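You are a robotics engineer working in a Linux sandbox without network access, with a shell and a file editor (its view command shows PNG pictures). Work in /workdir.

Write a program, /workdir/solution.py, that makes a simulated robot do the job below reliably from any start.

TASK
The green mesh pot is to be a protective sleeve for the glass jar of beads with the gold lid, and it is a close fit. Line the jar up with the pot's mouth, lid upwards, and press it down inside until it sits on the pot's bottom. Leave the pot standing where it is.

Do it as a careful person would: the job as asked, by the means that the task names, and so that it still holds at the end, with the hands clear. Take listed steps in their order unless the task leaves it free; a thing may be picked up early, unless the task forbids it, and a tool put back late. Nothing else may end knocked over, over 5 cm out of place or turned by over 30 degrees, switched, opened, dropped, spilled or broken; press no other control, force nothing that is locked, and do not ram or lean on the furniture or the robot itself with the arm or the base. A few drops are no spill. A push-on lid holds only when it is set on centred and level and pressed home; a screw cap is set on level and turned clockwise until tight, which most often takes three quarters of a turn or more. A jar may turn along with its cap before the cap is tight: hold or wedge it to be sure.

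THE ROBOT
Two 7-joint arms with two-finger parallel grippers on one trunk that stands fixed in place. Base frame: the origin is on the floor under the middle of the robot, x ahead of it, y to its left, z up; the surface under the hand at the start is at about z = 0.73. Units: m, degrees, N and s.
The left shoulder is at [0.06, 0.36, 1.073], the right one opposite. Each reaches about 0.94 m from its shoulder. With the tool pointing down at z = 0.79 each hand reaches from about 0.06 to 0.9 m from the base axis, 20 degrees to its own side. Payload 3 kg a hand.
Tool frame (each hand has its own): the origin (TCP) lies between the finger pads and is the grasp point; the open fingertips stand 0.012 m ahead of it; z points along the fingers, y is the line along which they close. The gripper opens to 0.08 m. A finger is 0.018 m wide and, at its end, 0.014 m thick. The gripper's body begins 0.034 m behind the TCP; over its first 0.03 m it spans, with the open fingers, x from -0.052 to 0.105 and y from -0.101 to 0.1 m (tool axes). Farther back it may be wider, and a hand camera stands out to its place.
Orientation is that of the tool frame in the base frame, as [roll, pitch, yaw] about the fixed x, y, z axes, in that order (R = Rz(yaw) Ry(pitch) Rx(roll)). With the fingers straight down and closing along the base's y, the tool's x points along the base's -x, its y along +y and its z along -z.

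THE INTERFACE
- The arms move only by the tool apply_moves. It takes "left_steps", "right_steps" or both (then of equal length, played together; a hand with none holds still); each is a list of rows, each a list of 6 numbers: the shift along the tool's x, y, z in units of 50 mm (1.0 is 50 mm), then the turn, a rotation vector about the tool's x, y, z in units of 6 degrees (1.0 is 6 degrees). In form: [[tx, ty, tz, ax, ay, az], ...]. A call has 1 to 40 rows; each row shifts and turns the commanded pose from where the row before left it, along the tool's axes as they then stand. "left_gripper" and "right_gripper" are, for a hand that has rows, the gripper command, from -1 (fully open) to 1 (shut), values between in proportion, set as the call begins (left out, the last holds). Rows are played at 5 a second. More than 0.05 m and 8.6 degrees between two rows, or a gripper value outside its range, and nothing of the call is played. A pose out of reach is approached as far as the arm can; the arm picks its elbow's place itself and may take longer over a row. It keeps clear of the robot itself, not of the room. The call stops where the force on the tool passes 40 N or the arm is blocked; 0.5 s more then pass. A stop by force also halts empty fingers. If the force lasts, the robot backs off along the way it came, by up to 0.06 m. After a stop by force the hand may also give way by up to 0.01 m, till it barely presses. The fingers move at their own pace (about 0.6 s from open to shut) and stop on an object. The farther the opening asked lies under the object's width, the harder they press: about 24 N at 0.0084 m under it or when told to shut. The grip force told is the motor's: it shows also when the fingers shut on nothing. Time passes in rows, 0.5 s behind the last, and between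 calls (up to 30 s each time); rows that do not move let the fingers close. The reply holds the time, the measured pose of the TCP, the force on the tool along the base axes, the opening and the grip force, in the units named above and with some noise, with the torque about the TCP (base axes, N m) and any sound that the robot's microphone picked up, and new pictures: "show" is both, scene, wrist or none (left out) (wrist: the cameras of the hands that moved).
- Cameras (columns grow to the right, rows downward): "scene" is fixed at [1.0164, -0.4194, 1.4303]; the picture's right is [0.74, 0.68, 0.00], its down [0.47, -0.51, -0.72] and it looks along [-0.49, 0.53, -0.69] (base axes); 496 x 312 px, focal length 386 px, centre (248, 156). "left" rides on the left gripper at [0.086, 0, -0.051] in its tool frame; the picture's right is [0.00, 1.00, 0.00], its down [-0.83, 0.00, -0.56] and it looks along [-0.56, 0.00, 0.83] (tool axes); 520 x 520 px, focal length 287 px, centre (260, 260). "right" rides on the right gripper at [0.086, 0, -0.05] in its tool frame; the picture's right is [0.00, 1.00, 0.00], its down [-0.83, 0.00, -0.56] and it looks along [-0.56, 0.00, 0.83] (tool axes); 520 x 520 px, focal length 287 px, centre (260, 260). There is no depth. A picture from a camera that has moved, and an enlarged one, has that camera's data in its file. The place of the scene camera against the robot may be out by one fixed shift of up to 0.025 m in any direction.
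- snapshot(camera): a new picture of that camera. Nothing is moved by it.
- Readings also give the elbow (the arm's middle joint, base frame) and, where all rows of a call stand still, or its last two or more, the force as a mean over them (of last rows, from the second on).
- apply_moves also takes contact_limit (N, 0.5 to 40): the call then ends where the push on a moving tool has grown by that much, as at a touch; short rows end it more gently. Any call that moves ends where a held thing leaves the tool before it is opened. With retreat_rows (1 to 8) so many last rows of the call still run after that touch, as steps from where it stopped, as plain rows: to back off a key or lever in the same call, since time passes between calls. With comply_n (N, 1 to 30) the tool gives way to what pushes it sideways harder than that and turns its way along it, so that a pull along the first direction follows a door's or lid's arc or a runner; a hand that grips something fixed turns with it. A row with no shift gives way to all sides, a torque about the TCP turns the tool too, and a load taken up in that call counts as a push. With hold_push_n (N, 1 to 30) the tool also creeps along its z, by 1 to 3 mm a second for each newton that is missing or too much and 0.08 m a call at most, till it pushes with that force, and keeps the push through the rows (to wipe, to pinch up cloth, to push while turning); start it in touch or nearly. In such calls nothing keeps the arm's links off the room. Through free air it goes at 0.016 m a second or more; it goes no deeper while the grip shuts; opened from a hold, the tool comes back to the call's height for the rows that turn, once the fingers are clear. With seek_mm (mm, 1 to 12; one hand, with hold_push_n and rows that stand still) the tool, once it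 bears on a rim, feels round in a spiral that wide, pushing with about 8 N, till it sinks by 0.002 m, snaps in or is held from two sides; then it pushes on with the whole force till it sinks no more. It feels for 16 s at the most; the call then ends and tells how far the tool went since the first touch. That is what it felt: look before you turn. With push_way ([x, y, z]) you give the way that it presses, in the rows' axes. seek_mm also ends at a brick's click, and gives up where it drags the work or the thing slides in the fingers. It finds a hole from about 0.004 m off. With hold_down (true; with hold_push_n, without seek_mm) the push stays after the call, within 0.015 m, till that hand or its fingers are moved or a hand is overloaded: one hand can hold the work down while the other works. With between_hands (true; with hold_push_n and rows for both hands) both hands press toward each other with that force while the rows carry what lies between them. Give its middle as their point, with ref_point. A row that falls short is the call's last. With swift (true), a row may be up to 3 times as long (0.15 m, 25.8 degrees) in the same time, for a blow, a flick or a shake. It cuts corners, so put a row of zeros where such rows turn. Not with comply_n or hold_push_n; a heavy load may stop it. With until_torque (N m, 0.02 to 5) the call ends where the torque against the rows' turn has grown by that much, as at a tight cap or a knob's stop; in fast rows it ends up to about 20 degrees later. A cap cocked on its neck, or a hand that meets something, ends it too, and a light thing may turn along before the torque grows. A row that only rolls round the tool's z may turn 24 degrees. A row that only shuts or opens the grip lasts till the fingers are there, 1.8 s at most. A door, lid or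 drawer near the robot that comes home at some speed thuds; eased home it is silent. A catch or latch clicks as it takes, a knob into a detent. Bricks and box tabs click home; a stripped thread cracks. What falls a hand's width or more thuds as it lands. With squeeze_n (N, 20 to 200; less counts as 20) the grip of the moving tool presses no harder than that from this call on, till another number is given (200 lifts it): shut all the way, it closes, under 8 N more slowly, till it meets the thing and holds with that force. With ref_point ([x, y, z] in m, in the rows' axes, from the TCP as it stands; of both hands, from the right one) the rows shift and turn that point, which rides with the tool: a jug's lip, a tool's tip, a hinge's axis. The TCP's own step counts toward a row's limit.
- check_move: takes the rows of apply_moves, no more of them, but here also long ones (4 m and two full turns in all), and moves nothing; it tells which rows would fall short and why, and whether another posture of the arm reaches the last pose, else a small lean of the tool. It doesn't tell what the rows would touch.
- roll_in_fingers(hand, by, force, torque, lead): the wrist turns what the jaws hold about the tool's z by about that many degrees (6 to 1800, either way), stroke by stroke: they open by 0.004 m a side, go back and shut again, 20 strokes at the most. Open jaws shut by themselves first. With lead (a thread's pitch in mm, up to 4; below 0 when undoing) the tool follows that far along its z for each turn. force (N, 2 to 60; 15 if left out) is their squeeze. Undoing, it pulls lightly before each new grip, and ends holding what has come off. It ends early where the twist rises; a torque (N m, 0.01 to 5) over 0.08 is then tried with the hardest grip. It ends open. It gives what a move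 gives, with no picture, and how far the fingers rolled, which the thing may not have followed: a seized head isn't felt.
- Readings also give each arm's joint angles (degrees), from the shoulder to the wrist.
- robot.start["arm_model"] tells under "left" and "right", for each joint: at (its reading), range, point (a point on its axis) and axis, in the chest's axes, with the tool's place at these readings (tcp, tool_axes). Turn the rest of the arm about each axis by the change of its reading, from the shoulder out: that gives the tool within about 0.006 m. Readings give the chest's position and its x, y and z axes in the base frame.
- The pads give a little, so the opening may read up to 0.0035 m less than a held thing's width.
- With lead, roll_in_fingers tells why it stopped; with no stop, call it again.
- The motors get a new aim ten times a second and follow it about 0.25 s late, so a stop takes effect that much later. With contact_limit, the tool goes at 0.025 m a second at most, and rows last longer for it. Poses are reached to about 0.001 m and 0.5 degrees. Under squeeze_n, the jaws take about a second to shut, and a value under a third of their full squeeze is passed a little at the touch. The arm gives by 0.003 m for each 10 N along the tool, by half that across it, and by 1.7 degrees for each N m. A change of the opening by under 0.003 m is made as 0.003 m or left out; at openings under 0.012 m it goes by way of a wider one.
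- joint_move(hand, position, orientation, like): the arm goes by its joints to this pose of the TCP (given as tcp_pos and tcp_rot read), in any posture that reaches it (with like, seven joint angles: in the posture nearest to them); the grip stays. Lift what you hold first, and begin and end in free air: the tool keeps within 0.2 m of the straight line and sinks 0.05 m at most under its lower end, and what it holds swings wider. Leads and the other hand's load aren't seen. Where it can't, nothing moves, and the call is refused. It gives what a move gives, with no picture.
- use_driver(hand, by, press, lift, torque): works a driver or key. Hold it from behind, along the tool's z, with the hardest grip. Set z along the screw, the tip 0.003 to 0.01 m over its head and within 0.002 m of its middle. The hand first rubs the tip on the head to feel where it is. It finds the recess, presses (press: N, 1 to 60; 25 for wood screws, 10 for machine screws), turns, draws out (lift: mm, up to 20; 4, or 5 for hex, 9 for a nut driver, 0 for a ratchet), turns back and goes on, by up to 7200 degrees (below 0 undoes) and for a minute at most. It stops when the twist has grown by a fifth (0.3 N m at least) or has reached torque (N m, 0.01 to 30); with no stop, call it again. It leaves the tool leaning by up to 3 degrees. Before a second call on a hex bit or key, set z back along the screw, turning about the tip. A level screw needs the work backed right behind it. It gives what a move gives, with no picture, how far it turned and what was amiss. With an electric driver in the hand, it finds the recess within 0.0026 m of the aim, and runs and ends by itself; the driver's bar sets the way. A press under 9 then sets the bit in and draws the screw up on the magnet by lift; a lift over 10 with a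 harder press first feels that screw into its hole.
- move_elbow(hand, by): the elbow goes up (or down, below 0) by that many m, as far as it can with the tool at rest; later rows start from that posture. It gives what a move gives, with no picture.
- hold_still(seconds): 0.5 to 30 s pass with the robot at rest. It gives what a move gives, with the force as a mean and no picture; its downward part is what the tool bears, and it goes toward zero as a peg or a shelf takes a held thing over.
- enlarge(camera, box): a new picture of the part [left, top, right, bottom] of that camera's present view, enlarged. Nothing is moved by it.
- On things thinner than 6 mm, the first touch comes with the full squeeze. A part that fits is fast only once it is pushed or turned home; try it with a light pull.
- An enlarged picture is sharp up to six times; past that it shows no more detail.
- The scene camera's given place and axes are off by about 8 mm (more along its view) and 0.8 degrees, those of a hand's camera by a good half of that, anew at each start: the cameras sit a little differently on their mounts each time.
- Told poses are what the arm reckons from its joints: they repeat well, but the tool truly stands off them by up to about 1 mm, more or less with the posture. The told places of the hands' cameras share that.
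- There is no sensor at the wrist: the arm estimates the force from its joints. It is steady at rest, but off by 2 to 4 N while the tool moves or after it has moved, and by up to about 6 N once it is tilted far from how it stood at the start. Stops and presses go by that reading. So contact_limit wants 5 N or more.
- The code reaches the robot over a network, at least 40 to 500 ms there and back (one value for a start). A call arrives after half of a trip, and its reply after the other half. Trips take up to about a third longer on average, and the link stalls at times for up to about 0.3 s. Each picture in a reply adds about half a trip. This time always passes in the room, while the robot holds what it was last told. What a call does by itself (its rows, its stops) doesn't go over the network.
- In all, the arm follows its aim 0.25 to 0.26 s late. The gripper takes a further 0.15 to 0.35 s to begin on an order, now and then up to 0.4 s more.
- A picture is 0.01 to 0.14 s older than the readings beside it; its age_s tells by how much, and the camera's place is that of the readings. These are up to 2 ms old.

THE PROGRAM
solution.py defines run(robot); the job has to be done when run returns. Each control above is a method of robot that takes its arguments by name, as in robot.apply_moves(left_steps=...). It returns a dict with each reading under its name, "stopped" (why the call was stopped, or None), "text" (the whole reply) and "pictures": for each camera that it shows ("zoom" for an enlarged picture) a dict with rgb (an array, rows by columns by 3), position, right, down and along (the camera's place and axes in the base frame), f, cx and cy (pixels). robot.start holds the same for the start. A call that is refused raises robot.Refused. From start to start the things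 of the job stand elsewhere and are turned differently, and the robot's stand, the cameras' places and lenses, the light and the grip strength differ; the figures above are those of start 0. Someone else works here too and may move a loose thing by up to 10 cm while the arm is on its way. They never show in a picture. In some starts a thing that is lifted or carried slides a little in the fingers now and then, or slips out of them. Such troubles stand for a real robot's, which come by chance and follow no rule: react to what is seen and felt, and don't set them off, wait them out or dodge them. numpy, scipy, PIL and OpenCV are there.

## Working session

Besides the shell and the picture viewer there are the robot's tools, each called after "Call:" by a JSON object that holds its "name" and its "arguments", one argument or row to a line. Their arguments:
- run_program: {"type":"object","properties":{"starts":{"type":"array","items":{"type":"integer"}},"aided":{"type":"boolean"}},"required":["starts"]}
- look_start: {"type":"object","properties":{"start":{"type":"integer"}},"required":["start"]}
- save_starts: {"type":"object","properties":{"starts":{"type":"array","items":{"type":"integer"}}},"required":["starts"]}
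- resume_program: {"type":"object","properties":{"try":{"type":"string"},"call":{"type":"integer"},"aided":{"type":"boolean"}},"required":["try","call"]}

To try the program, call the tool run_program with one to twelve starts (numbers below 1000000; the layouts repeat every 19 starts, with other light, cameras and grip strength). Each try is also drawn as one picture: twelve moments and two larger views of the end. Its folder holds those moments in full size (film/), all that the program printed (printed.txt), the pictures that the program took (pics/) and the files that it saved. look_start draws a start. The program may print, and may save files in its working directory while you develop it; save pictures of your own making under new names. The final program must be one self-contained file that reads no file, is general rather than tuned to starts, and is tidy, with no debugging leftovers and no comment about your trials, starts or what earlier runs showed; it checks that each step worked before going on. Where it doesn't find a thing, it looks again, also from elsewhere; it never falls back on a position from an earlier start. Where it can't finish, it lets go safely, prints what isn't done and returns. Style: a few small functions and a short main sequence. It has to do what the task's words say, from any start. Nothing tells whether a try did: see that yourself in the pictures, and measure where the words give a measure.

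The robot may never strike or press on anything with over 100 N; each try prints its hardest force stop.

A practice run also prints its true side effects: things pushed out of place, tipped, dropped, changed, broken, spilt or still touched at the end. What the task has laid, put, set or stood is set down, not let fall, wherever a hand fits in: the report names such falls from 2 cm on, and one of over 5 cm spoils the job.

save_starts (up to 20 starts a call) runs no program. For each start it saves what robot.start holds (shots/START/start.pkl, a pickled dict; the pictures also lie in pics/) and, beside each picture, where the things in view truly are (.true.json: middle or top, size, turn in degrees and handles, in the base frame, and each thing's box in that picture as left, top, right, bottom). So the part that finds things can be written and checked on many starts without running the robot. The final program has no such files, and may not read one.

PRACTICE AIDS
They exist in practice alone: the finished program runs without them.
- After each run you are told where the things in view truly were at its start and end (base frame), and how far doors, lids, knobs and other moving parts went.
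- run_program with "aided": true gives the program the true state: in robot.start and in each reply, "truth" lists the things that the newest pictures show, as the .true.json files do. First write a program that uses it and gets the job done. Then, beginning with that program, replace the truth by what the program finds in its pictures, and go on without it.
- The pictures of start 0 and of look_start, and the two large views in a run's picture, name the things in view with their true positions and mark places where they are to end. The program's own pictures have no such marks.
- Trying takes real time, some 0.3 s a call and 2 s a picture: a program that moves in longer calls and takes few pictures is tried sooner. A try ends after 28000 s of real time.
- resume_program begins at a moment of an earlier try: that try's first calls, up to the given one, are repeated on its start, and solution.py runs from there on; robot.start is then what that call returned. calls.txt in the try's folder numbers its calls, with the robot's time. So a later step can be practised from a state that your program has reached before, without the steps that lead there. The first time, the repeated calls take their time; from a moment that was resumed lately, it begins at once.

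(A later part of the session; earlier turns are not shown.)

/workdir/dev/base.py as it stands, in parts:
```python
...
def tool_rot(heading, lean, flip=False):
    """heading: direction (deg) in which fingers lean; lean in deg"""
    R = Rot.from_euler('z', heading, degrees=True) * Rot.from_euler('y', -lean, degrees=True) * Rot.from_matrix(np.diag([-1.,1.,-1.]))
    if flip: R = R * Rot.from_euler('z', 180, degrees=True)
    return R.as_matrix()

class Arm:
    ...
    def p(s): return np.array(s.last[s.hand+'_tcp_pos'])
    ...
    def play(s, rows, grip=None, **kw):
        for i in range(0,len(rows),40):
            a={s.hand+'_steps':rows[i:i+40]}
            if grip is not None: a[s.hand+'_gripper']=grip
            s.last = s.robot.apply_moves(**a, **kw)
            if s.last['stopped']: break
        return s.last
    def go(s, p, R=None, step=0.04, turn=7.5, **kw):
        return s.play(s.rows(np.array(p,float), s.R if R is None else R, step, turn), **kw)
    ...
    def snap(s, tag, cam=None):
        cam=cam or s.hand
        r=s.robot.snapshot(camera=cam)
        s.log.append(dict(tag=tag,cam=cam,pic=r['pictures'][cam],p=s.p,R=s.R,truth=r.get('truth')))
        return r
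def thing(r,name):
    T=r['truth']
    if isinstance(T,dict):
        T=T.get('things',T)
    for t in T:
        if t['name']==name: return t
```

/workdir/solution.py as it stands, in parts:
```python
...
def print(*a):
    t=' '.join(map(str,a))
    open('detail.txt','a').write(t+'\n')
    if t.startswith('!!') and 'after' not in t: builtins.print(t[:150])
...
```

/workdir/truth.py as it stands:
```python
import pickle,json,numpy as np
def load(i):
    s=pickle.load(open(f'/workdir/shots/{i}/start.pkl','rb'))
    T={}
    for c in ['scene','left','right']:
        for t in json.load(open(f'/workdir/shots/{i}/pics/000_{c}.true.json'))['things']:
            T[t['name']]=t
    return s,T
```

Call:
{"name": "run_program", "arguments": {
  "starts": [0,3,8,4,5,6,7,9,10,11],
  "aided": true
}}

```text
start 0: the program ran to its end; ended at 29 s after 24 calls; force stops 0; side effects: none; picture: runs/005_start0/film.png
truly, at the start (base frame, m): bead jar middle [0.778, 0.176, 0.776], turned 168.0 degrees; hook pot middle [0.768, -0.121, 0.779], turned -142.0 degrees; lid middle [0.778, 0.176, 0.819], turned 168.0 degrees; woven pouch middle [0.715, -0.376, 0.748]; gold strap middle [0.734, -0.402, 0.76]; gold strap end middle [0.62, -0.388, 0.732]; gold ribbon middle [0.777, -0.258, 0.731]; ribbon spool middle [0.856, -0.243, 0.765], turned 32.0 degrees; pressing board middle [0.675, 0.44, 0.741], turned -90.0 degrees; crochet hook middle [0.81, -0.216, 0.732], turned -90.0 degrees; woven pouch middle [0.643, -0.497, 0.747]
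truly, at the end (base frame, m): bead jar middle [0.768, -0.123, 0.78], turned 148.0 degrees; hook pot middle [0.768, -0.121, 0.779], turned -142.0 degrees; lid middle [0.768, -0.123, 0.823], turned 148.0 degrees; crochet hook middle [0.81, -0.216, 0.732], turned -90.0 degrees; ribbon spool middle [0.856, -0.243, 0.765], turned 32.0 degrees; gold ribbon middle [0.777, -0.258, 0.731]; weaving comb middle [0.926, -0.248, 0.732], turned -90.0 degrees; rust-red yarn hank middle [0.995, -0.2, 0.739]; yarn strand middle [1.006, -0.14, 0.731]; woven pouch middle [0.715, -0.376, 0.748]; mustard-yellow yarn hank middle [1.02, -0.151, 0.737], turned -90.0 degrees; rainbow yarn hank middle [0.907, -0.333, 0.737], turned -90.0 degrees; small card loom middle [1.004, -0.024, 0.732], turned -90.0 degrees; gold strap middle [0.734, -0.402, 0.76]; flecked grey yarn hank middle [1.04, -0.17, 0.743], turned -90.0 degrees; oatmeal yarn hank middle [1.046, -0.204, 0.743], turned -90.0 degrees
truly, parts that move: eyelet press ram slides from 0 (shut) to 22 (open) mm: -0 at the start, -0 to -0 on the way, -0 at the end; eyelet press lever turns from 0 (shut) to 40 (open) degrees: -0 at the start, -0 to -0 on the way, -0 at the end

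start 3: the program ran to its end; ended at 27 s after 24 calls; force stops 0; side effects: none; picture: runs/005_start3/film.png
truly, at the start (base frame, m): bead jar middle [0.901, 0.029, 0.776], turned -17.0 degrees; hook pot middle [0.686, -0.092, 0.779], turned 31.0 degrees; gold strap end middle [0.67, -0.388, 0.732]; woven pouch middle [0.765, -0.376, 0.748]; gold strap middle [0.784, -0.402, 0.76]; woven pouch middle [0.693, -0.497, 0.747]; gold ribbon middle [0.827, -0.258, 0.731]; crochet hook middle [0.86, -0.217, 0.732], turned -90.0 degrees; ribbon spool middle [0.906, -0.243, 0.765], turned 32.0 degrees
truly, at the end (base frame, m): bead jar middle [0.687, -0.092, 0.78], turned -32.0 degrees; hook pot middle [0.686, -0.092, 0.779], turned 31.0 degrees; lid middle [0.687, -0.092, 0.823], turned -32.0 degrees; crochet hook middle [0.86, -0.217, 0.732], turned -90.0 degrees; gold ribbon middle [0.827, -0.258, 0.731]; ribbon spool middle [0.906, -0.243, 0.765], turned 32.0 degrees; woven pouch middle [0.765, -0.376, 0.748]; gold strap end middle [0.67, -0.388, 0.732]; gold strap middle [0.784, -0.402, 0.76]; weaving comb middle [0.976, -0.248, 0.732], turned -90.0 degrees; rainbow yarn hank middle [0.957, -0.334, 0.737], turned -90.0 degrees; leather tag middle [0.905, 0.194, 0.731], turned -82.0 degrees; rust-red yarn hank middle [1.044, -0.2, 0.739]; yarn strand middle [1.056, -0.14, 0.731]; small card loom middle [1.054, -0.024, 0.732], turned -90.0 degrees; woven pouch middle [0.693, -0.497, 0.747]

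start 8: the program ran to its end; ended at 32 s after 24 calls; force stops 0; side effects: none; picture: runs/005_start8/film.png
truly, at the start (base frame, m): bead jar middle [0.897, 0.155, 0.776], turned -112.0 degrees; hook pot middle [0.646, 0.095, 0.779], turned 18.0 degrees; gold strap end middle [0.67, -0.338, 0.732]; pressing board middle [0.725, 0.49, 0.741], turned -90.0 degrees
truly, at the end (base frame, m): bead jar middle [0.646, 0.093, 0.78], turned -124.0 degrees; hook pot middle [0.646, 0.095, 0.779], turned 18.0 degrees; lid middle [0.646, 0.093, 0.823], turned -124.0 degrees; leather tag middle [0.905, 0.244, 0.731], turned -82.0 degrees; crochet hook middle [0.86, -0.166, 0.732], turned -90.0 degrees; leather tag middle [0.957, 0.24, 0.731], turned -91.0 degrees; gold ribbon middle [0.827, -0.208, 0.731]; woven pouch middle [0.693, -0.447, 0.747]; ribbon spool middle [0.906, -0.193, 0.765], turned 32.0 degrees; gold strap end middle [0.67, -0.338, 0.732]; leather tag middle [0.999, 0.236, 0.731], turned -100.0 degrees; pressing board middle [0.725, 0.49, 0.741], turned -90.0 degrees
truly, parts that move: eyelet press ram slides from 0 (shut) to 22 (open) mm: -0 at the start, -0 to -0 on the way, -0 at the end; eyelet press lever turns from 0 (shut) to 40 (open) degrees: -0 at the start, -0 to -0 on the way, -0 at the end

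start 4: the program ran to its end; ended at 32 s after 24 calls; force stops 0; side effects: none; picture: runs/005_start4/film.png
truly, at the start (base frame, m): bead jar middle [0.692, 0.177, 0.776], turned -104.0 degrees; hook pot middle [0.598, -0.082, 0.779], turned -15.0 degrees; lid middle [0.692, 0.177, 0.819], turned -104.0 degrees; gold strap end middle [0.62, -0.388, 0.732]; woven pouch middle [0.715, -0.376, 0.748]; gold strap middle [0.734, -0.402, 0.76]; gold ribbon middle [0.777, -0.258, 0.731]; woven pouch middle [0.643, -0.497, 0.747]; crochet hook middle [0.81, -0.217, 0.732], turned -90.0 degrees; ribbon spool middle [0.856, -0.243, 0.765], turned 32.0 degrees; pressing board middle [0.675, 0.44, 0.741], turned -90.0 degrees
truly, at the end (base frame, m): bead jar middle [0.598, -0.083, 0.78], turned -127.0 degrees; hook pot middle [0.598, -0.082, 0.779], turned -15.0 degrees; lid middle [0.598, -0.083, 0.823], turned -127.0 degrees; gold ribbon middle [0.777, -0.258, 0.731]; crochet hook middle [0.81, -0.217, 0.732], turned -90.0 degrees; ribbon spool middle [0.856, -0.243, 0.765], turned 32.0 degrees; woven pouch middle [0.715, -0.376, 0.748]; gold strap end middle [0.62, -0.388, 0.732]; gold strap middle [0.734, -0.402, 0.76]; woven pouch middle [0.643, -0.497, 0.747]; weaving comb middle [0.926, -0.248, 0.732], turned -90.0 degrees; leather tag middle [0.855, 0.194, 0.731], turned -82.0 degrees; rainbow yarn hank middle [0.907, -0.334, 0.737], turned -90.0 degrees
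truly, parts that move: eyelet press ram slides from 0 (shut) to 22 (open) mm: -0 at the start, -0 to -0 on the way, -0 at the end

start 5: the program ran to its end; ended at 29 s after 24 calls; force stops 0; side effects: none; picture: runs/005_start5/film.png
truly, at the start (base frame, m): bead jar middle [0.557, 0.069, 0.776], turned 31.0 degrees; hook pot middle [0.764, -0.055, 0.779], turned 138.0 degrees; lid middle [0.557, 0.069, 0.819], turned 31.0 degrees; pressing board middle [0.625, 0.49, 0.741], turned -90.0 degrees; leather tag middle [0.805, 0.244, 0.731], turned -82.0 degrees; gold strap end middle [0.57, -0.338, 0.732]; woven pouch middle [0.665, -0.326, 0.748]; gold strap middle [0.684, -0.352, 0.76]; woven pouch middle [0.593, -0.447, 0.747]; leather tag middle [0.857, 0.24, 0.731], turned -91.0 degrees; gold ribbon middle [0.727, -0.208, 0.731]; ribbon spool middle [0.806, -0.193, 0.765], turned 32.0 degrees; crochet hook middle [0.76, -0.167, 0.732], turned -90.0 degrees; leather tag middle [0.899, 0.236, 0.731], turned -100.0 degrees
truly, at the end (base frame, m): bead jar middle [0.765, -0.052, 0.78], turned 14.0 degrees; hook pot middle [0.764, -0.055, 0.779], turned 138.0 degrees; lid middle [0.765, -0.052, 0.823], turned 14.0 degrees; ribbon spool middle [0.806, -0.193, 0.765], turned 32.0 degrees; crochet hook middle [0.76, -0.167, 0.732], turned -90.0 degrees; gold ribbon middle [0.727, -0.208, 0.731]; weaving comb middle [0.876, -0.198, 0.732], turned -90.0 degrees; rust-red yarn hank middle [0.945, -0.15, 0.739]; small card loom middle [0.954, 0.026, 0.732], turned -90.0 degrees; mustard-yellow yarn hank middle [0.97, -0.102, 0.737], turned -90.0 degrees; flecked grey yarn hank middle [0.99, -0.12, 0.743], turned -90.0 degrees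; rainbow yarn hank middle [0.857, -0.284, 0.737], turned -90.0 degrees; oatmeal yarn hank middle [0.996, -0.155, 0.743], turned -90.0 degrees; beige-yarn braiding disc middle [1.017, -0.131, 0.759], turned -90.0 degrees; yarn strand middle [0.993, -0.178, 0.74]; sandy beige yarn hank middle [1.034, -0.115, 0.743], turned -90.0 degrees

start 6: the program ran to its end; ended at 24 s after 24 calls; force stops 0; side effects: none; picture: runs/005_start6/film.png
truly, at the start (base frame, m): bead jar middle [0.69, 0.04, 0.776], turned 27.0 degrees; hook pot middle [0.637, -0.064, 0.779], turned 84.0 degrees; pressing board middle [0.625, 0.44, 0.741], turned -90.0 degrees; lid middle [0.69, 0.04, 0.819], turned 27.0 degrees; gold strap end middle [0.57, -0.388, 0.732]; leather tag middle [0.805, 0.194, 0.731], turned -82.0 degrees; woven pouch middle [0.665, -0.376, 0.748]; gold strap middle [0.684, -0.402, 0.76]; gold ribbon middle [0.727, -0.258, 0.731]; crochet hook middle [0.76, -0.217, 0.732], turned -90.0 degrees; leather tag middle [0.857, 0.19, 0.731], turned -91.0 degrees; ribbon spool middle [0.806, -0.243, 0.765], turned 32.0 degrees; woven pouch middle [0.593, -0.497, 0.747]; leather tag middle [0.899, 0.186, 0.731], turned -100.0 degrees; kitchen scale middle [0.895, 0.49, 0.739], turned 90.0 degrees
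truly, at the end (base frame, m): bead jar middle [0.638, -0.065, 0.78], turned 18.0 degrees; hook pot middle [0.637, -0.065, 0.779], turned 84.0 degrees; lid middle [0.638, -0.065, 0.823], turned 18.0 degrees; crochet hook middle [0.76, -0.217, 0.732], turned -90.0 degrees; gold ribbon middle [0.727, -0.258, 0.731]; ribbon spool middle [0.806, -0.243, 0.765], turned 32.0 degrees; weaving comb middle [0.876, -0.248, 0.732], turned -90.0 degrees; woven pouch middle [0.665, -0.376, 0.748]; small card loom middle [0.954, -0.024, 0.732], turned -90.0 degrees; gold strap middle [0.684, -0.402, 0.76]; gold strap end middle [0.57, -0.388, 0.732]; rust-red yarn hank middle [0.944, -0.2, 0.739]; leather tag middle [0.857, 0.19, 0.731], turned -91.0 degrees; woven pouch middle [0.593, -0.497, 0.747]; mustard-yellow yarn hank middle [0.97, -0.152, 0.737], turned -90.0 degrees; rainbow yarn hank middle [0.857, -0.334, 0.737], turned -90.0 degrees

start 7: the program ran to its end; ended at 27 s after 24 calls; force stops 0; side effects: none; picture: runs/005_start7/film.png
truly, at the start (base frame, m): bead jar middle [0.718, 0.098, 0.776], turned -140.0 degrees; hook pot middle [0.598, -0.057, 0.779], turned 71.0 degrees; lid middle [0.718, 0.098, 0.819], turned -140.0 degrees; gold strap end middle [0.62, -0.338, 0.732]; woven pouch middle [0.715, -0.326, 0.748]; gold strap middle [0.734, -0.352, 0.76]; pressing board middle [0.675, 0.49, 0.741], turned -90.0 degrees; gold ribbon middle [0.777, -0.208, 0.731]; woven pouch middle [0.643, -0.447, 0.747]; crochet hook middle [0.81, -0.167, 0.732], turned -90.0 degrees; leather tag middle [0.855, 0.244, 0.731], turned -82.0 degrees; ribbon spool middle [0.856, -0.193, 0.765], turned 32.0 degrees
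truly, at the end (base frame, m): bead jar middle [0.599, -0.058, 0.78], turned -157.0 degrees; hook pot middle [0.598, -0.057, 0.779], turned 71.0 degrees; lid middle [0.599, -0.058, 0.823], turned -157.0 degrees; gold ribbon middle [0.777, -0.208, 0.731]; crochet hook middle [0.81, -0.167, 0.732], turned -90.0 degrees; ribbon spool middle [0.856, -0.193, 0.765], turned 32.0 degrees; woven pouch middle [0.715, -0.326, 0.748]; gold strap end middle [0.62, -0.338, 0.732]; gold strap middle [0.734, -0.352, 0.76]; woven pouch middle [0.643, -0.447, 0.747]; weaving comb middle [0.926, -0.198, 0.732], turned -90.0 degrees; rainbow yarn hank middle [0.907, -0.284, 0.737], turned -90.0 degrees; dotted lining middle [0.615, -0.578, 0.733], its own corners [[0.517, -0.512, 0.733], [0.618, -0.69, 0.734], [0.703, -0.621, 0.736], [0.623, -0.489, 0.746]], 100% lying open; leather tag middle [0.855, 0.244, 0.731], turned -82.0 degrees

start 9: the program ran to its end; ended at 21 s after 20 calls; force stops 0; side effects: none; picture: runs/005_start9/film.png
truly, at the start (base frame, m): bead jar middle [0.587, -0.054, 0.776], turned 163.0 degrees; hook pot middle [0.704, -0.039, 0.779], turned 14.0 degrees; lid middle [0.587, -0.054, 0.819], turned 163.0 degrees; leather tag middle [0.805, 0.244, 0.731], turned -82.0 degrees; gold strap end middle [0.57, -0.338, 0.732]; woven pouch middle [0.665, -0.326, 0.748]; gold strap middle [0.684, -0.352, 0.76]; leather tag middle [0.857, 0.24, 0.731], turned -91.0 degrees; gold ribbon middle [0.727, -0.208, 0.731]; woven pouch middle [0.593, -0.447, 0.747]; pressing board middle [0.625, 0.49, 0.741], turned -90.0 degrees; leather tag middle [0.899, 0.236, 0.731], turned -100.0 degrees
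truly, at the end (base frame, m): bead jar middle [0.586, -0.052, 0.776], turned 163.0 degrees; hook pot middle [0.704, -0.039, 0.779], turned 14.0 degrees; lid middle [0.586, -0.052, 0.819], turned 163.0 degrees; crochet hook middle [0.76, -0.166, 0.732], turned -90.0 degrees; ribbon spool middle [0.806, -0.193, 0.765], turned 32.0 degrees; gold ribbon middle [0.727, -0.208, 0.731]; weaving comb middle [0.876, -0.198, 0.732], turned -90.0 degrees; small card loom middle [0.954, 0.026, 0.732], turned -90.0 degrees; rust-red yarn hank middle [0.945, -0.15, 0.739]; mustard-yellow yarn hank middle [0.97, -0.101, 0.737], turned -90.0 degrees; woven pouch middle [0.665, -0.326, 0.748]; flecked grey yarn hank middle [0.99, -0.12, 0.743], turned -90.0 degrees; gold strap middle [0.684, -0.352, 0.76]; leather tag middle [0.805, 0.244, 0.731], turned -82.0 degrees; oatmeal yarn hank middle [0.996, -0.154, 0.743], turned -90.0 degrees; beige-yarn braiding disc middle [1.017, -0.131, 0.759], turned -90.0 degrees
!!LOST time_s: 20.0
left_tcp_pos: [0.5, 0.3999, 1.1204]
left_tcp_rot: [-179.9, 0.0, 145.1]
left_wrist_force: [-0.8, 0.0, -0.9]
left_torque: [0.21, 0.0

start 10: the program ran to its end; ended at 17 s after 20 calls; force stops 0; side effects: none; picture: runs/005_start10/film.png
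truly, at the start (base frame, m): bead jar middle [0.565, 0.023, 0.776], turned -15.0 degrees; hook pot middle [0.718, 0.035, 0.779], turned 76.0 degrees; lid middle [0.565, 0.023, 0.819], turned -15.0 degrees; gold strap end middle [0.62, -0.338, 0.732]; woven pouch middle [0.715, -0.326, 0.748]; gold strap middle [0.734, -0.352, 0.76]; woven pouch middle [0.643, -0.447, 0.747]
truly, at the end (base frame, m): bead jar middle [0.567, 0.028, 0.776], turned -10.0 degrees; hook pot middle [0.718, 0.035, 0.779], turned 76.0 degrees; lid middle [0.567, 0.028, 0.819], turned -10.0 degrees; crochet hook middle [0.81, -0.167, 0.732], turned -90.0 degrees; ribbon spool middle [0.856, -0.193, 0.765], turned 32.0 degrees; leather tag middle [0.855, 0.244, 0.731], turned -82.0 degrees; gold ribbon middle [0.777, -0.208, 0.731]; leather tag middle [0.907, 0.24, 0.731], turned -91.0 degrees; small card loom middle [1.004, 0.026, 0.732], turned -90.0 degrees; leather tag middle [0.949, 0.236, 0.731], turned -100.0 degrees; weaving comb middle [0.926, -0.198, 0.732], turned -90.0 degrees; rust-red yarn hank middle [0.995, -0.15, 0.739]; mustard-yellow yarn hank middle [1.02, -0.102, 0.737], turned -90.0 degrees; woven pouch middle [0.643, -0.447, 0.747]; woven pouch middle [0.715, -0.326, 0.748]; flecked grey yarn hank middle [1.04, -0.12, 0.743], turned -90.0 degrees
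!!LOST time_s: 16.8
left_tcp_pos: [0.7185, 0.0355, 0.9401]
left_tcp_rot: [180.0, 0.3, -26.1]
left_wrist_force: [-0.6, -1.4, 2.5]
left_torque: [-0.04,

start 11: the program ran to its end; ended at 21 s after 20 calls; force stops 0; side effects: none; picture: runs/005_start11/film.png
truly, at the start (base frame, m): bead jar middle [0.773, -0.073, 0.776], turned -42.0 degrees; hook pot middle [0.527, -0.028, 0.779], turned -23.0 degrees; gold strap end middle [0.57, -0.338, 0.732]; woven pouch middle [0.665, -0.326, 0.748]; gold strap middle [0.684, -0.352, 0.76]; woven pouch middle [0.593, -0.447, 0.747]; lid middle [0.773, -0.073, 0.819], turned -42.0 degrees; gold ribbon middle [0.727, -0.208, 0.731]
truly, at the end (base frame, m): bead jar middle [0.773, -0.07, 0.776], turned -40.0 degrees; hook pot middle [0.527, -0.028, 0.779], turned -23.0 degrees; lid middle [0.773, -0.07, 0.819], turned -40.0 degrees; ribbon spool middle [0.806, -0.193, 0.765], turned 32.0 degrees; crochet hook middle [0.76, -0.167, 0.732], turned -90.0 degrees; gold ribbon middle [0.727, -0.208, 0.731]; weaving comb middle [0.876, -0.198, 0.732], turned -90.0 degrees; rust-red yarn hank middle [0.945, -0.15, 0.739]; mustard-yellow yarn hank middle [0.97, -0.102, 0.737], turned -90.0 degrees; small card loom middle [0.954, 0.026, 0.732], turned -90.0 degrees; flecked grey yarn hank middle [0.99, -0.12, 0.743], turned -90.0 degrees; rainbow yarn hank middle [0.857, -0.284, 0.737], turned -90.0 degrees; oatmeal yarn hank middle [0.996, -0.155, 0.743], turned -90.0 degrees; beige-yarn braiding disc middle [1.017, -0.131, 0.759], turned -90.0 degrees; yarn strand middle [0.993, -0.178, 0.74]; woven pouch middle [0.665, -0.326, 0.748]
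!!LOST time_s: 19.7
left_tcp_pos: [0.4997, 0.4004, 1.12]
left_tcp_rot: [-180.0, 0.0, 144.8]
left_wrist_force: [1.7, -0.2, -0.5]
left_torque: [0.13, -0
```

```bash
cd /workdir; for i in 9 10 11; do echo == $i; grep -E "^(at jar|shut|lift|   jar|over pot)" runs/005_start$i/detail.txt | tail -7| cut -c1-420; done; for i in 0 3 8 4 5 6 7; do echo $i; grep -E "jar rel" runs/005_start$i/detail.txt | cut -c11-80 | tr '\n' ';'; echo; done
```

```text
== 9
shut t 15.3 [0.5869, -0.0536, 0.8255] [179.9, 0.0, 29.8] F [2.4, 1.1, -0.7] T [-0.35, 0.1, -0.02] w 0.053 44.8 stop None
   jar rel held [ 0.0001 -0.0004 -0.0485] tilt 0 w 0.053
lift t 17.5 [0.5874, -0.0538, 0.9039] [179.8, -0.2, 30.1] F [1.3, -0.5, 0.1] T [-0.02, 0.11, -0.18] w 0.0 9.2 stop stopped in row 5 (right hand): the held thing left the tool; the commanded pose is now the measured one
   jar rel held [-0.0014  0.0018 -0.1279] tilt 0 w 0.0
over pot t 20.0 [0.7039, -0.0388, 0.9392] [180.0, 0.2, 26.7] F [-0.4, 0.1, -1.1] T [-0.09, -0.06, -0.19] w 0.0 33.2 stop None
   jar rel heldpot [-0.1179 -0.0132 -0.1632] tilt 0 w 0.0
   jar rel scene [-0.1179 -0.0132 -0.1632] tilt 0 w 0.0
== 10
shut t 12.5 [0.565, 0.023, 0.8254] [-179.8, -0.3, -34.0] F [0.0, 0.3, 2.4] T [-0.02, 0.0, 0.15] w 0.0531 42.2 stop None
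   jar rel held [ 0.      0.     -0.0494] tilt 0 w 0.0531
lift t 14.4 [0.5654, 0.0232, 0.9393] [-180.0, 0.1, -33.5] F [-0.2, 0.8, 2.4] T [0.0, 0.12, -0.03] w 0.0 30.7 stop stopped in row 6 (left hand): the held thing left the tool; the commanded pose is now the measured one
   jar rel held [ 0.0016  0.0048 -0.1623] tilt 1 w 0.0
over pot t 16.8 [0.7185, 0.0355, 0.9401] [180.0, 0.3, -26.1] F [-0.6, -1.4, 2.5] T [-0.04, -0.09, -0.01] w 0.0 30.9 stop None
   jar rel heldpot [-0.1515 -0.0075 -0.1641] tilt 0 w 0.0
   jar rel scene [-0.1515 -0.0075 -0.1641] tilt 0 w 0.0
== 11
shut t 16.3 [0.7733, -0.0732, 0.8254] [180.0, -0.1, 21.6] F [0.4, -0.3, 2.3] T [-0.07, -0.22, -0.01] w 0.0533 38.5 stop None
   jar rel held [-0.0003  0.0002 -0.0494] tilt 0 w 0.0533
lift t 18.7 [0.7736, -0.0734, 0.9405] [180.0, -0.2, 22.1] F [0.7, -2.2, -0.5] T [0.37, -0.08, -0.1] w 0.0464 0.0 stop None
   jar rel held [-0.0006  0.0034 -0.1635] tilt 0 w 0.0464
over pot t 19.7 [0.7709, -0.0729, 0.9406] [180.0, -0.2, 22.1] F [0.6, -0.4, 2.4] T [0.21, -0.02, 0.18] w 0.0 30.3 stop stopped in row 1 (right hand): the held thing left the tool; the commanded pose is now the measured one
   jar rel heldpot [ 0.0021  0.0029 -0.1646] tilt 0 w 0.0
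   jar rel scene [ 0.0021  0.0029 -0.1646] tilt 0 w 0.0
0
 held [-0.0009  0.0013 -0.0491] tilt 1 w 0.053; held [-0.0001 -0.0005 -0.0501] tilt 1 w 0.053; heldpot [-0.0005  0.0004 -0.0493] tilt 1 w 0.053; in [ 0.0002  0.0003 -0.05  ] tilt 1 w 0.053;
3
 held [ 0.     -0.0003 -0.0488] tilt 0 w 0.0528; held [-0.0003 -0.0002 -0.0485] tilt 0 w 0.0528; heldpot [ 0.0008 -0.0004 -0.0495] tilt 1 w 0.0528; in [ 0.0004 -0.0007 -0.0495] tilt 1 w 0.0528;
8
 held [ 0.      0.     -0.0485] tilt 0 w 0.0532; held [ 0.0006 -0.0001 -0.0489] tilt 1 w 0.0532; heldpot [ 0.0002 -0.0006 -0.0492] tilt 1 w 0.0532; in [ 0.     -0.0008 -0.0492] tilt 1 w 0.0532;
4
 held [-0.0004 -0.0003 -0.0488] tilt 0 w 0.0534; held [ 0.0001 -0.0004 -0.0496] tilt 0 w 0.0534; heldpot [-0.0001  0.0003 -0.0492] tilt 0 w 0.0534; in [ 0.0004  0.0001 -0.0492] tilt 0 w 0.0534;
5
 held [ 0.0001  0.0002 -0.0492] tilt 0 w 0.0532; held [ 0.0003  0.0005 -0.049 ] tilt 0 w 0.0532; heldpot [ 0.      0.0017 -0.0494] tilt 0 w 0.0532; in [-0.0002  0.0025 -0.0499] tilt 0 w 0.0532;
6
 held [-0.0001 -0.0002 -0.0489] tilt 0 w 0.0531; held [ 0.     -0.0005 -0.0492] tilt 0 w 0.0531; heldpot [-0.0002 -0.0005 -0.0496] tilt 0 w 0.0531; in [ 0.0006 -0.001  -0.0497] tilt 0 w 0.0531;
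7
 held [ 0.0005 -0.0001 -0.0502] tilt 0 w 0.0534; held [ 0.0008 -0.0005 -0.0498] tilt 0 w 0.0534; heldpot [ 0.0001 -0.0009 -0.0491] tilt 0 w 0.0534; in [ 0.0009 -0.0007 -0.0503] tilt 0 w 0.0534;
```

```bash
cd /workdir; for i in 0 3 8 4 5 6 7 9 10 11; do echo -n "$i "; grep -E "^(shut)" runs/005_start$i/detail.txt | sed -E 's/F \[.* w /w /'; done
cat > dev/e4.py <<'E'
SH={'left':np.array([0.06,0.36,1.073]),'right':np.array([0.06,-0.36,1.073])}
def head(hand,p):
    d=np.asarray(p)-SH[hand]; return np.degrees(np.arctan2(d[1],d[0]))
def run(robot):
    j=np.array(thing(robot.start,'bead jar')['centre'])
    hand='left' if j[1]>0 else 'right'
    a=Arm(robot,hand)
    R=tool_rot(head(hand,j),0)
    for k in range(3):
        a.go([j[0],j[1],0.9],R,grip=-1)
        j=np.array(thing(a.snap('x'),'bead jar')['centre'])
        a.go([j[0],j[1],0.87],R)
        a.go([j[0],j[1],0.8255],R,step=0.02)
        a.play([[0]*6],grip=1)
        out=['F%.0f'%a.last[hand+'_gripper_force']]
        for z in (0.835,0.85,0.87,0.9,0.94,0.94,0.94,0.94,0.88,0.828):
            a.go([j[0],j[1],z],R,step=0.02)
            t=thing(a.snap('x'),'bead jar')
            out.append('%.1fs z%.3f rel%.1f F%.0f|'%(a.last['time_s'],a.p[2],1000*(t['centre'][2]-a.p[2]),a.last[hand+'_gripper_force']))
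            if a.last[hand+'_grip_width']<0.05: break
        print(' '.join(out))
        a.play([[0]*6],grip=-1)
        if k==1: break
E
cat dev/base.py dev/e4.py > solution.py
```

```text
0 shut t 14.5 [0.7789, 0.1757, 0.8261] [179.9, -24.9, -14.3] w 0.053 23.6 stop None
3 shut t 13.7 [0.901, 0.0293, 0.8258] [-179.8, -44.9, -21.5] w 0.0528 38.8 stop None
8 shut t 16.8 [0.897, 0.155, 0.8255] [-179.7, -29.8, -13.9] w 0.0532 24.3 stop None
4 shut t 16.1 [0.6924, 0.1773, 0.8258] [179.9, 0.0, -16.1] w 0.0534 34.5 stop None
5 shut t 14.3 [0.5569, 0.0688, 0.8262] [179.7, 0.1, 40.6] w 0.0532 43.1 stop None
6 shut t 12.3 [0.6901, 0.0402, 0.8259] [179.9, 0.1, -26.9] w 0.0531 22.6 stop None
7 shut t 13.8 [0.7175, 0.0981, 0.8262] [-179.9, 0.0, -21.7] w 0.0534 31.4 stop None
9 shut t 15.3 [0.5869, -0.0536, 0.8255] [179.9, 0.0, 29.8] w 0.053 44.8 stop None
10 shut t 12.5 [0.565, 0.023, 0.8254] [-179.8, -0.3, -34.0] w 0.0531 42.2 stop None
11 shut t 16.3 [0.7733, -0.0732, 0.8254] [180.0, -0.1, 21.6] w 0.0533 38.5 stop None
```

Call:
{"name": "run_program", "arguments": {
  "starts": [9,10,11],
  "aided": true
}}

```text
start 9: the program ran to its end; ended at 47 s after 52 calls; force stops 0; side effects: none; picture: runs/006_start9/film.png
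truly, at the start (base frame, m): bead jar middle [0.587, -0.054, 0.776], turned 163.0 degrees; hook pot middle [0.704, -0.039, 0.779], turned 14.0 degrees; lid middle [0.587, -0.054, 0.819], turned 163.0 degrees; leather tag middle [0.805, 0.244, 0.731], turned -82.0 degrees; gold strap end middle [0.57, -0.338, 0.732]; woven pouch middle [0.665, -0.326, 0.748]; gold strap middle [0.684, -0.352, 0.76]; leather tag middle [0.857, 0.24, 0.731], turned -91.0 degrees; gold ribbon middle [0.727, -0.208, 0.731]; woven pouch middle [0.593, -0.447, 0.747]; pressing board middle [0.625, 0.49, 0.741], turned -90.0 degrees; leather tag middle [0.899, 0.236, 0.731], turned -100.0 degrees
truly, at the end (base frame, m): bead jar middle [0.583, -0.048, 0.776], turned 163.0 degrees; hook pot middle [0.704, -0.039, 0.779], turned 14.0 degrees; lid middle [0.583, -0.048, 0.819], turned 163.0 degrees; crochet hook middle [0.76, -0.166, 0.732], turned -90.0 degrees; gold ribbon middle [0.727, -0.208, 0.731]; ribbon spool middle [0.806, -0.193, 0.765], turned 32.0 degrees; weaving comb middle [0.876, -0.198, 0.732], turned -90.0 degrees; leather tag middle [0.805, 0.244, 0.731], turned -82.0 degrees; rust-red yarn hank middle [0.945, -0.15, 0.739]; yarn strand middle [0.956, -0.09, 0.731]; small card loom middle [0.954, 0.026, 0.732], turned -90.0 degrees; mustard-yellow yarn hank middle [0.97, -0.101, 0.737], turned -90.0 degrees; leather tag middle [0.857, 0.24, 0.731], turned -91.0 degrees; flecked grey yarn hank middle [0.99, -0.12, 0.743], turned -90.0 degrees; oatmeal yarn hank middle [0.996, -0.154, 0.743], turned -90.0 degrees; leather tag middle [0.899, 0.236, 0.731], turned -100.0 degrees
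F45 7.8s z0.836 rel-47.5 F45| 9.1s z0.850 rel-47.7 F45| 10.7s z0.870 rel-47.4 F45| 12.4s z0.900 rel-47.8 F45| 14.2s z0.940 rel-47.9 F44| 15.6s z0.940 rel-48.1 F45| 17.0s z0.940 rel-47.5 F45| 18.3s z0.940 rel-48.3 F45| 20.3s z0.880 rel-47.9 F45| 22.1s z0.828 rel-47.8 F45|
F45 31.0s z0.835 rel-49.6 F45| 32.3s z0.850 rel-49.1 F45| 33.9s z0.870 rel-49.6 F45| 35.4s z0.900 rel-49.6 F45| 37.2s z0.941 rel-49.8 F45| 38.6s z0.940 rel-49.9 F45| 39.9s z0.940 rel-49.9 F45| 41.3s z0.941 rel-49.5 F45| 43.3s z0.880 rel-50.1 F45| 45.2s z0.828 rel-50.3 F45|

start 10: the program ran to its end; ended at 29 s after 40 calls; force stops 0; side effects: none; picture: runs/006_start10/film.png
truly, at the start (base frame, m): bead jar middle [0.565, 0.023, 0.776], turned -15.0 degrees; hook pot middle [0.718, 0.035, 0.779], turned 76.0 degrees; lid middle [0.565, 0.023, 0.819], turned -15.0 degrees; gold strap end middle [0.62, -0.338, 0.732]; woven pouch middle [0.715, -0.326, 0.748]; gold strap middle [0.734, -0.352, 0.76]; woven pouch middle [0.643, -0.447, 0.747]
truly, at the end (base frame, m): bead jar middle [0.565, 0.025, 0.776], turned -10.0 degrees; hook pot middle [0.718, 0.035, 0.779], turned 76.0 degrees; lid middle [0.565, 0.025, 0.819], turned -10.0 degrees; crochet hook middle [0.81, -0.167, 0.732], turned -90.0 degrees; gold ribbon middle [0.777, -0.208, 0.731]; ribbon spool middle [0.856, -0.193, 0.765], turned 32.0 degrees; leather tag middle [0.855, 0.244, 0.731], turned -82.0 degrees; gold strap end middle [0.62, -0.338, 0.732]; woven pouch middle [0.715, -0.326, 0.748]; leather tag middle [0.907, 0.24, 0.731], turned -91.0 degrees; gold strap middle [0.734, -0.352, 0.76]; weaving comb middle [0.926, -0.198, 0.732], turned -90.0 degrees; woven pouch middle [0.643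, -0.447, 0.747]; leather tag middle [0.949, 0.236, 0.731], turned -100.0 degrees; small card loom middle [1.004, 0.026, 0.732], turned -90.0 degrees
F42 6.7s z0.834 rel-48.2 F42| 7.7s z0.850 rel-48.0 F42| 8.8s z0.871 rel-48.9 F42| 10.3s z0.900 rel-123.8 F0|
F42 17.4s z0.834 rel-49.1 F42| 18.5s z0.850 rel-47.9 F42| 19.6s z0.870 rel-49.3 F42| 20.8s z0.900 rel-48.9 F42| 22.1s z0.940 rel-48.8 F42| 23.1s z0.940 rel-49.2 F42| 24.1s z0.940 rel-49.3 F42| 25.1s z0.940 rel-48.8 F42| 26.5s z0.880 rel-48.9 F42| 27.9s z0.828 rel-48.8 F42|

start 11: the program ran to its end; ended at 49 s after 52 calls; force stops 0; side effects: none; picture: runs/006_start11/film.png
truly, at the start (base frame, m): bead jar middle [0.773, -0.073, 0.776], turned -42.0 degrees; hook pot middle [0.527, -0.028, 0.779], turned -23.0 degrees; gold strap end middle [0.57, -0.338, 0.732]; woven pouch middle [0.665, -0.326, 0.748]; gold strap middle [0.684, -0.352, 0.76]; woven pouch middle [0.593, -0.447, 0.747]; lid middle [0.773, -0.073, 0.819], turned -42.0 degrees; gold ribbon middle [0.727, -0.208, 0.731]
truly, at the end (base frame, m): bead jar middle [0.771, -0.073, 0.776], turned -42.0 degrees; hook pot middle [0.527, -0.028, 0.779], turned -23.0 degrees; lid middle [0.771, -0.073, 0.819], turned -42.0 degrees; crochet hook middle [0.76, -0.167, 0.732], turned -90.0 degrees; ribbon spool middle [0.806, -0.193, 0.765], turned 32.0 degrees; gold ribbon middle [0.727, -0.208, 0.731]; weaving comb middle [0.876, -0.198, 0.732], turned -90.0 degrees; yarn strand middle [0.956, -0.09, 0.731]; rust-red yarn hank middle [0.945, -0.15, 0.739]; mustard-yellow yarn hank middle [0.97, -0.102, 0.737], turned -90.0 degrees; small card loom middle [0.954, 0.026, 0.732], turned -90.0 degrees; flecked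 grey yarn hank middle [0.99, -0.12, 0.743], turned -90.0 degrees; rainbow yarn hank middle [0.857, -0.284, 0.737], turned -90.0 degrees; yarn strand middle [0.993, -0.178, 0.74]; beige-yarn braiding disc middle [1.017, -0.131, 0.759], turned -90.0 degrees; sandy beige yarn hank middle [1.034, -0.115, 0.743], turned -90.0 degrees
F39 9.8s z0.835 rel-49.0 F39| 11.2s z0.849 rel-48.0 F39| 12.8s z0.870 rel-48.2 F39| 14.3s z0.900 rel-48.0 F39| 16.0s z0.940 rel-48.4 F39| 17.4s z0.940 rel-48.6 F39| 18.8s z0.941 rel-48.9 F38| 20.1s z0.940 rel-48.7 F39| 21.8s z0.880 rel-49.0 F39| 23.7s z0.828 rel-49.0 F39|
F39 32.5s z0.835 rel-49.7 F39| 33.9s z0.850 rel-48.6 F39| 35.4s z0.871 rel-50.2 F39| 37.1s z0.899 rel-49.0 F38| 38.9s z0.940 rel-49.2 F38| 40.3s z0.940 rel-49.1 F39| 41.8s z0.940 rel-48.8 F39| 43.1s z0.940 rel-49.4 F39| 45.0s z0.879 rel-49.5 F39| 46.7s z0.829 rel-49.7 F38|
```

```bash
cd /workdir; cat > logs.py <<'E'
import pickle,glob,numpy as np
from PIL import Image, ImageDraw
def load(run): return pickle.load(open(f'/workdir/runs/{run}/log.pkl','rb'))
def th(e,name):
    for t in e['truth'] or []:
        if t['name']==name: return t
def sheet(ims,out,cols,S=390,labels=None):
    im=Image.new('RGB',(S*cols,S*((len(ims)+cols-1)//cols)))
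    for i,a in enumerate(ims):
        p=Image.fromarray(a).convert('RGB'); k=S/max(p.size); p=p.resize((int(p.width*k),int(p.height*k)),Image.LANCZOS)
        if labels: ImageDraw.Draw(p).text((2,2),labels[i],fill=(255,0,255))
        im.paste(p,((i%cols)*S,(i//cols)*S))
    im.save(out)
E
python3 - <<'E'
from logs import *
ims=[];lab=[]
for r in ['005_start0','005_start3','005_start5']:
    L=load(r)
    for i in (2,5,8,9,10):
        ims.append(L[i]['pic']['rgb']);lab.append(r+' '+L[i]['tag'])
sheet(ims,'pics/s.png',5,330,lab)
E
```

```text
(no output)
```

View /workdir/pics/s.png

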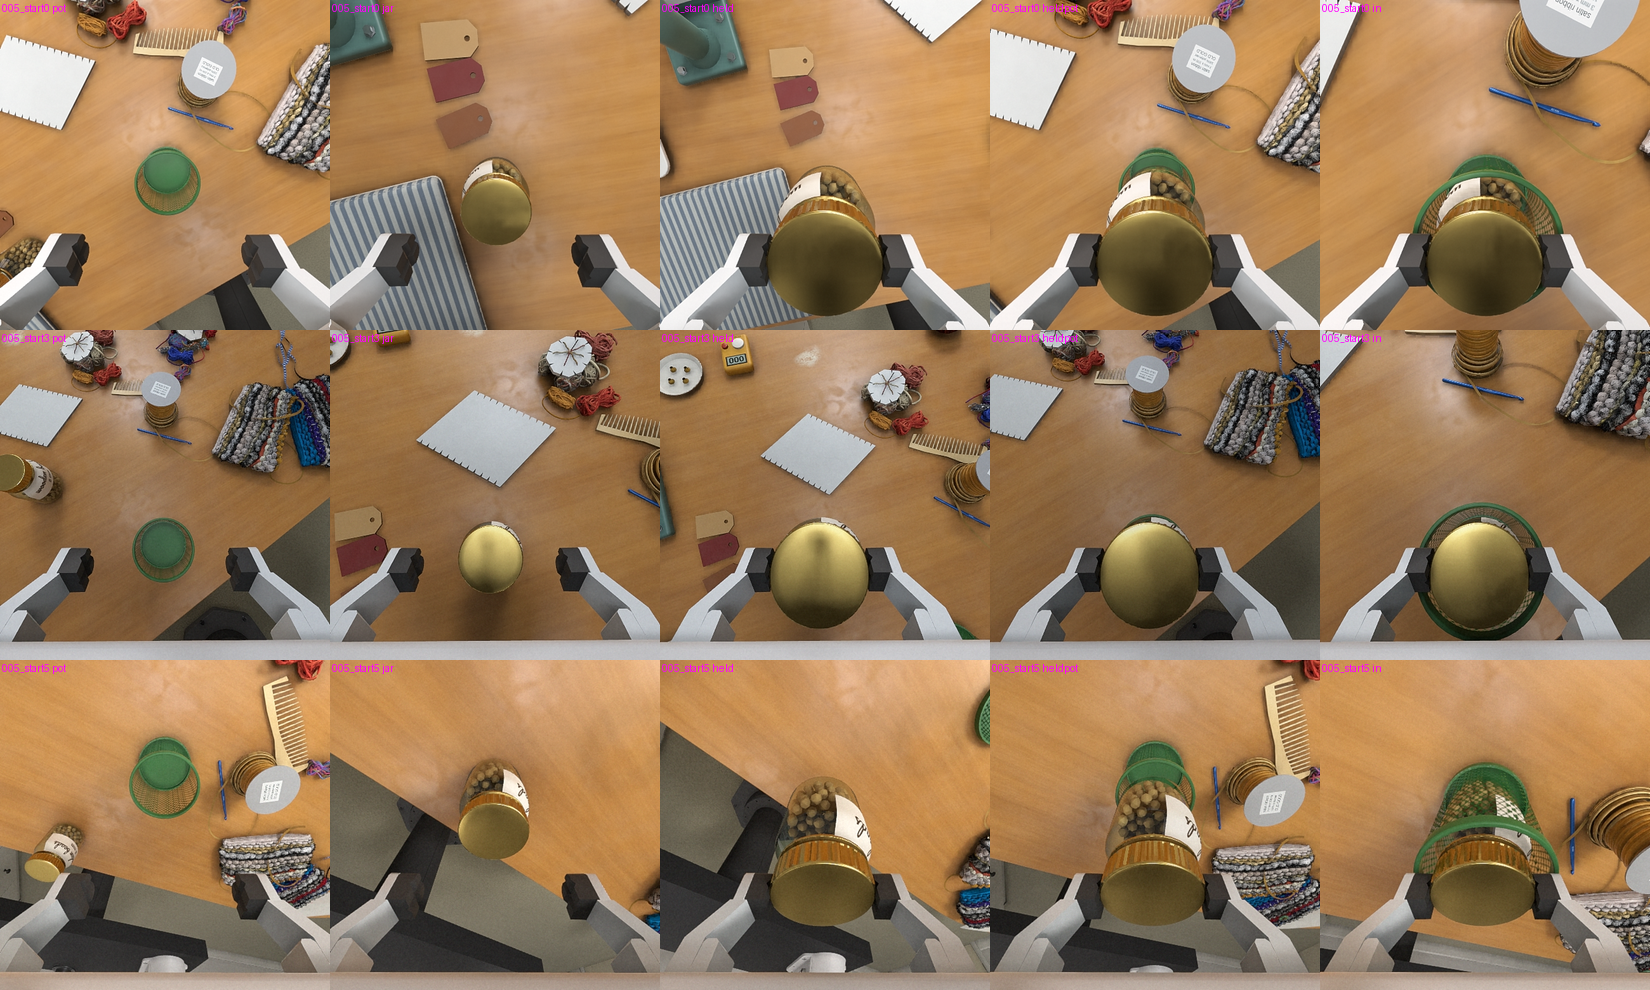

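```bash
cd /workdir; cat > data.py <<'E'
import glob,os,numpy as np
import truth, logs
def items():
    out=[]
    for d in sorted(glob.glob('/workdir/shots/*'),key=lambda s:int(s.split('/')[-1])):
        i=int(d.split('/')[-1]); s,T=truth.load(i)
        for c in ('left','right'):
            out.append(dict(name=f'shot{i}{c[0]}',tag='start',pic=s['pictures'][c],jar=np.array(T['bead jar']['centre']),pot=np.array(T['hook pot']['centre']),tilt=0))
    for f in sorted(glob.glob('/workdir/runs/*/log.pkl')):
        r=f.split('/')[-2]
        if r.startswith('004') and r[-1] in '038' or r=='004_start4': continue
        L=logs.load(r); pot=None; jar=None
        for k,e in enumerate(L):
            if not e.get('truth'): continue
            j,p=logs.th(e,'bead jar'),logs.th(e,'hook pot')
            if p: pot=np.array(p['centre'])
            if j: jar=np.array(j['centre'])
            if e['cam']=='scene': continue
            out.append(dict(name=f'{r}_{k}',run=r,tag=e['tag'],pic=e['pic'],jar=jar,pot=pot,p=e['p'],R=e['R'],tilt=j and j['tilt']))
    return out
def proj(pic,X):
    d=np.asarray(X)-pic['position']; z=d@pic['along']
    return np.stack([pic['cx']+pic['f']*(d@pic['right'])/z,pic['cy']+pic['f']*(d@pic['down'])/z],-1)
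E
python3 - <<'E'
from data import *
import cv2
I=items(); print(len(I))
rows=[];ims=[]
for e in I:
    if e['jar'] is None: continue
    pic=e['pic']; c=e['jar']+[0,0,0.05]
    uv=proj(pic,c)
    if not(15<uv[0]<505 and 15<uv[1]<345): continue
    g=np.linspace(-0.045,0.045,60); X=c+np.stack(np.meshgrid(g,g,[0],indexing='ij'),-1)[:,:,0]
    m=proj(pic,X).astype(np.float32)
    im=cv2.remap(pic['rgb'],m[...,0],m[...,1],cv2.INTER_LINEAR); ims.append(im)
    lid=np.median(im[22:38,22:38].reshape(-1,3),0)
    a=pic['rgb'].reshape(-1,3).astype(float); w=a[(a[:,0]>1.15*a[:,1])&(a[:,1]>1.25*a[:,2])&(a[:,0]>80)]
    wood=np.median(w,0)
    L=lambda v:np.log(v+1)
    l,wd=L(lid),L(wood)
    rows.append([l[0]-l[1],l[1]-l[2],wd[0]-wd[1],wd[1]-wd[2],lid[1]])
rows=np.array(rows); np.set_printoptions(precision=2,suppress=True)
print(np.percentile(rows,[0,2,10,50,90,98,100],axis=0))
n=len(ims); W=20; ims+= [np.zeros_like(ims[0])]*(-n%W)
big=np.vstack([np.hstack(ims[i:i+W]) for i in range(0,len(ims),W)])
cv2.imwrite('pics/s.png',cv2.resize(big[...,::-1],None,fx=1.3,fy=1.3))
E
```

```text
174
[[ -0.02  -0.02   0.23   0.41  37.  ]
 [ -0.     0.     0.23   0.41  68.48]
 [  0.05   0.44   0.26   0.44  88.8 ]
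 [  0.14   0.59   0.29   0.5  125.  ]
 [  0.18   0.69   0.34   0.57 207.7 ]
 [  0.2    0.71   0.35   0.59 247.2 ]
 [  0.2    0.72   0.35   0.6  254.  ]]
```

View /workdir/pics/s.png

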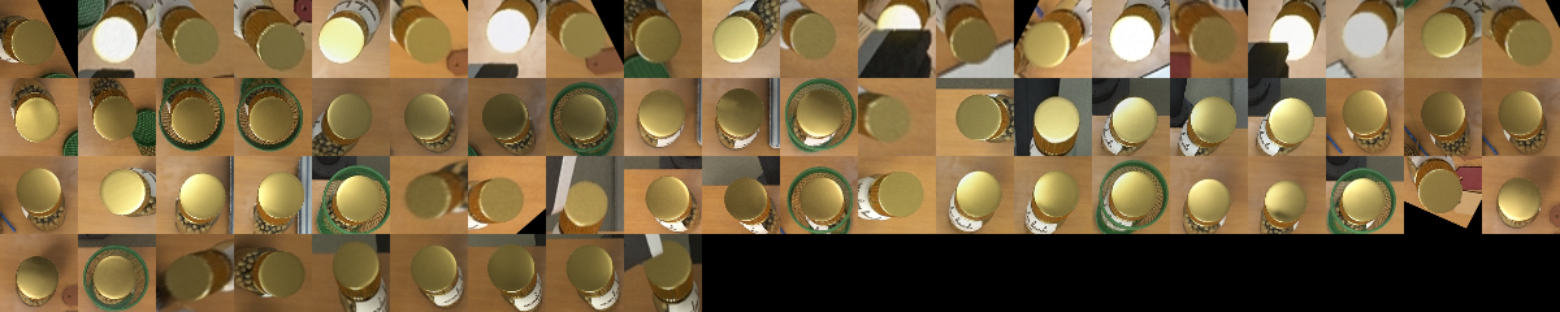

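```bash
cd /workdir; python3 - <<'E'
from logs import *
import cv2
A=load('005_start0');B=load('005_start5');C=load('005_start4')
crops=[A[2]['pic']['rgb'][220:350,200:330],B[2]['pic']['rgb'][115:255,190:330],C[2]['pic']['rgb'][115:255,190:330],A[4]['pic']['rgb'][210:330,200:320],B[4]['pic']['rgb'][140:270,195:325],B[8]['pic']['rgb'][170:430,130:390]]
sheet(crops,'pics/s.png',3,480)
E
```

```text
(no output)
```

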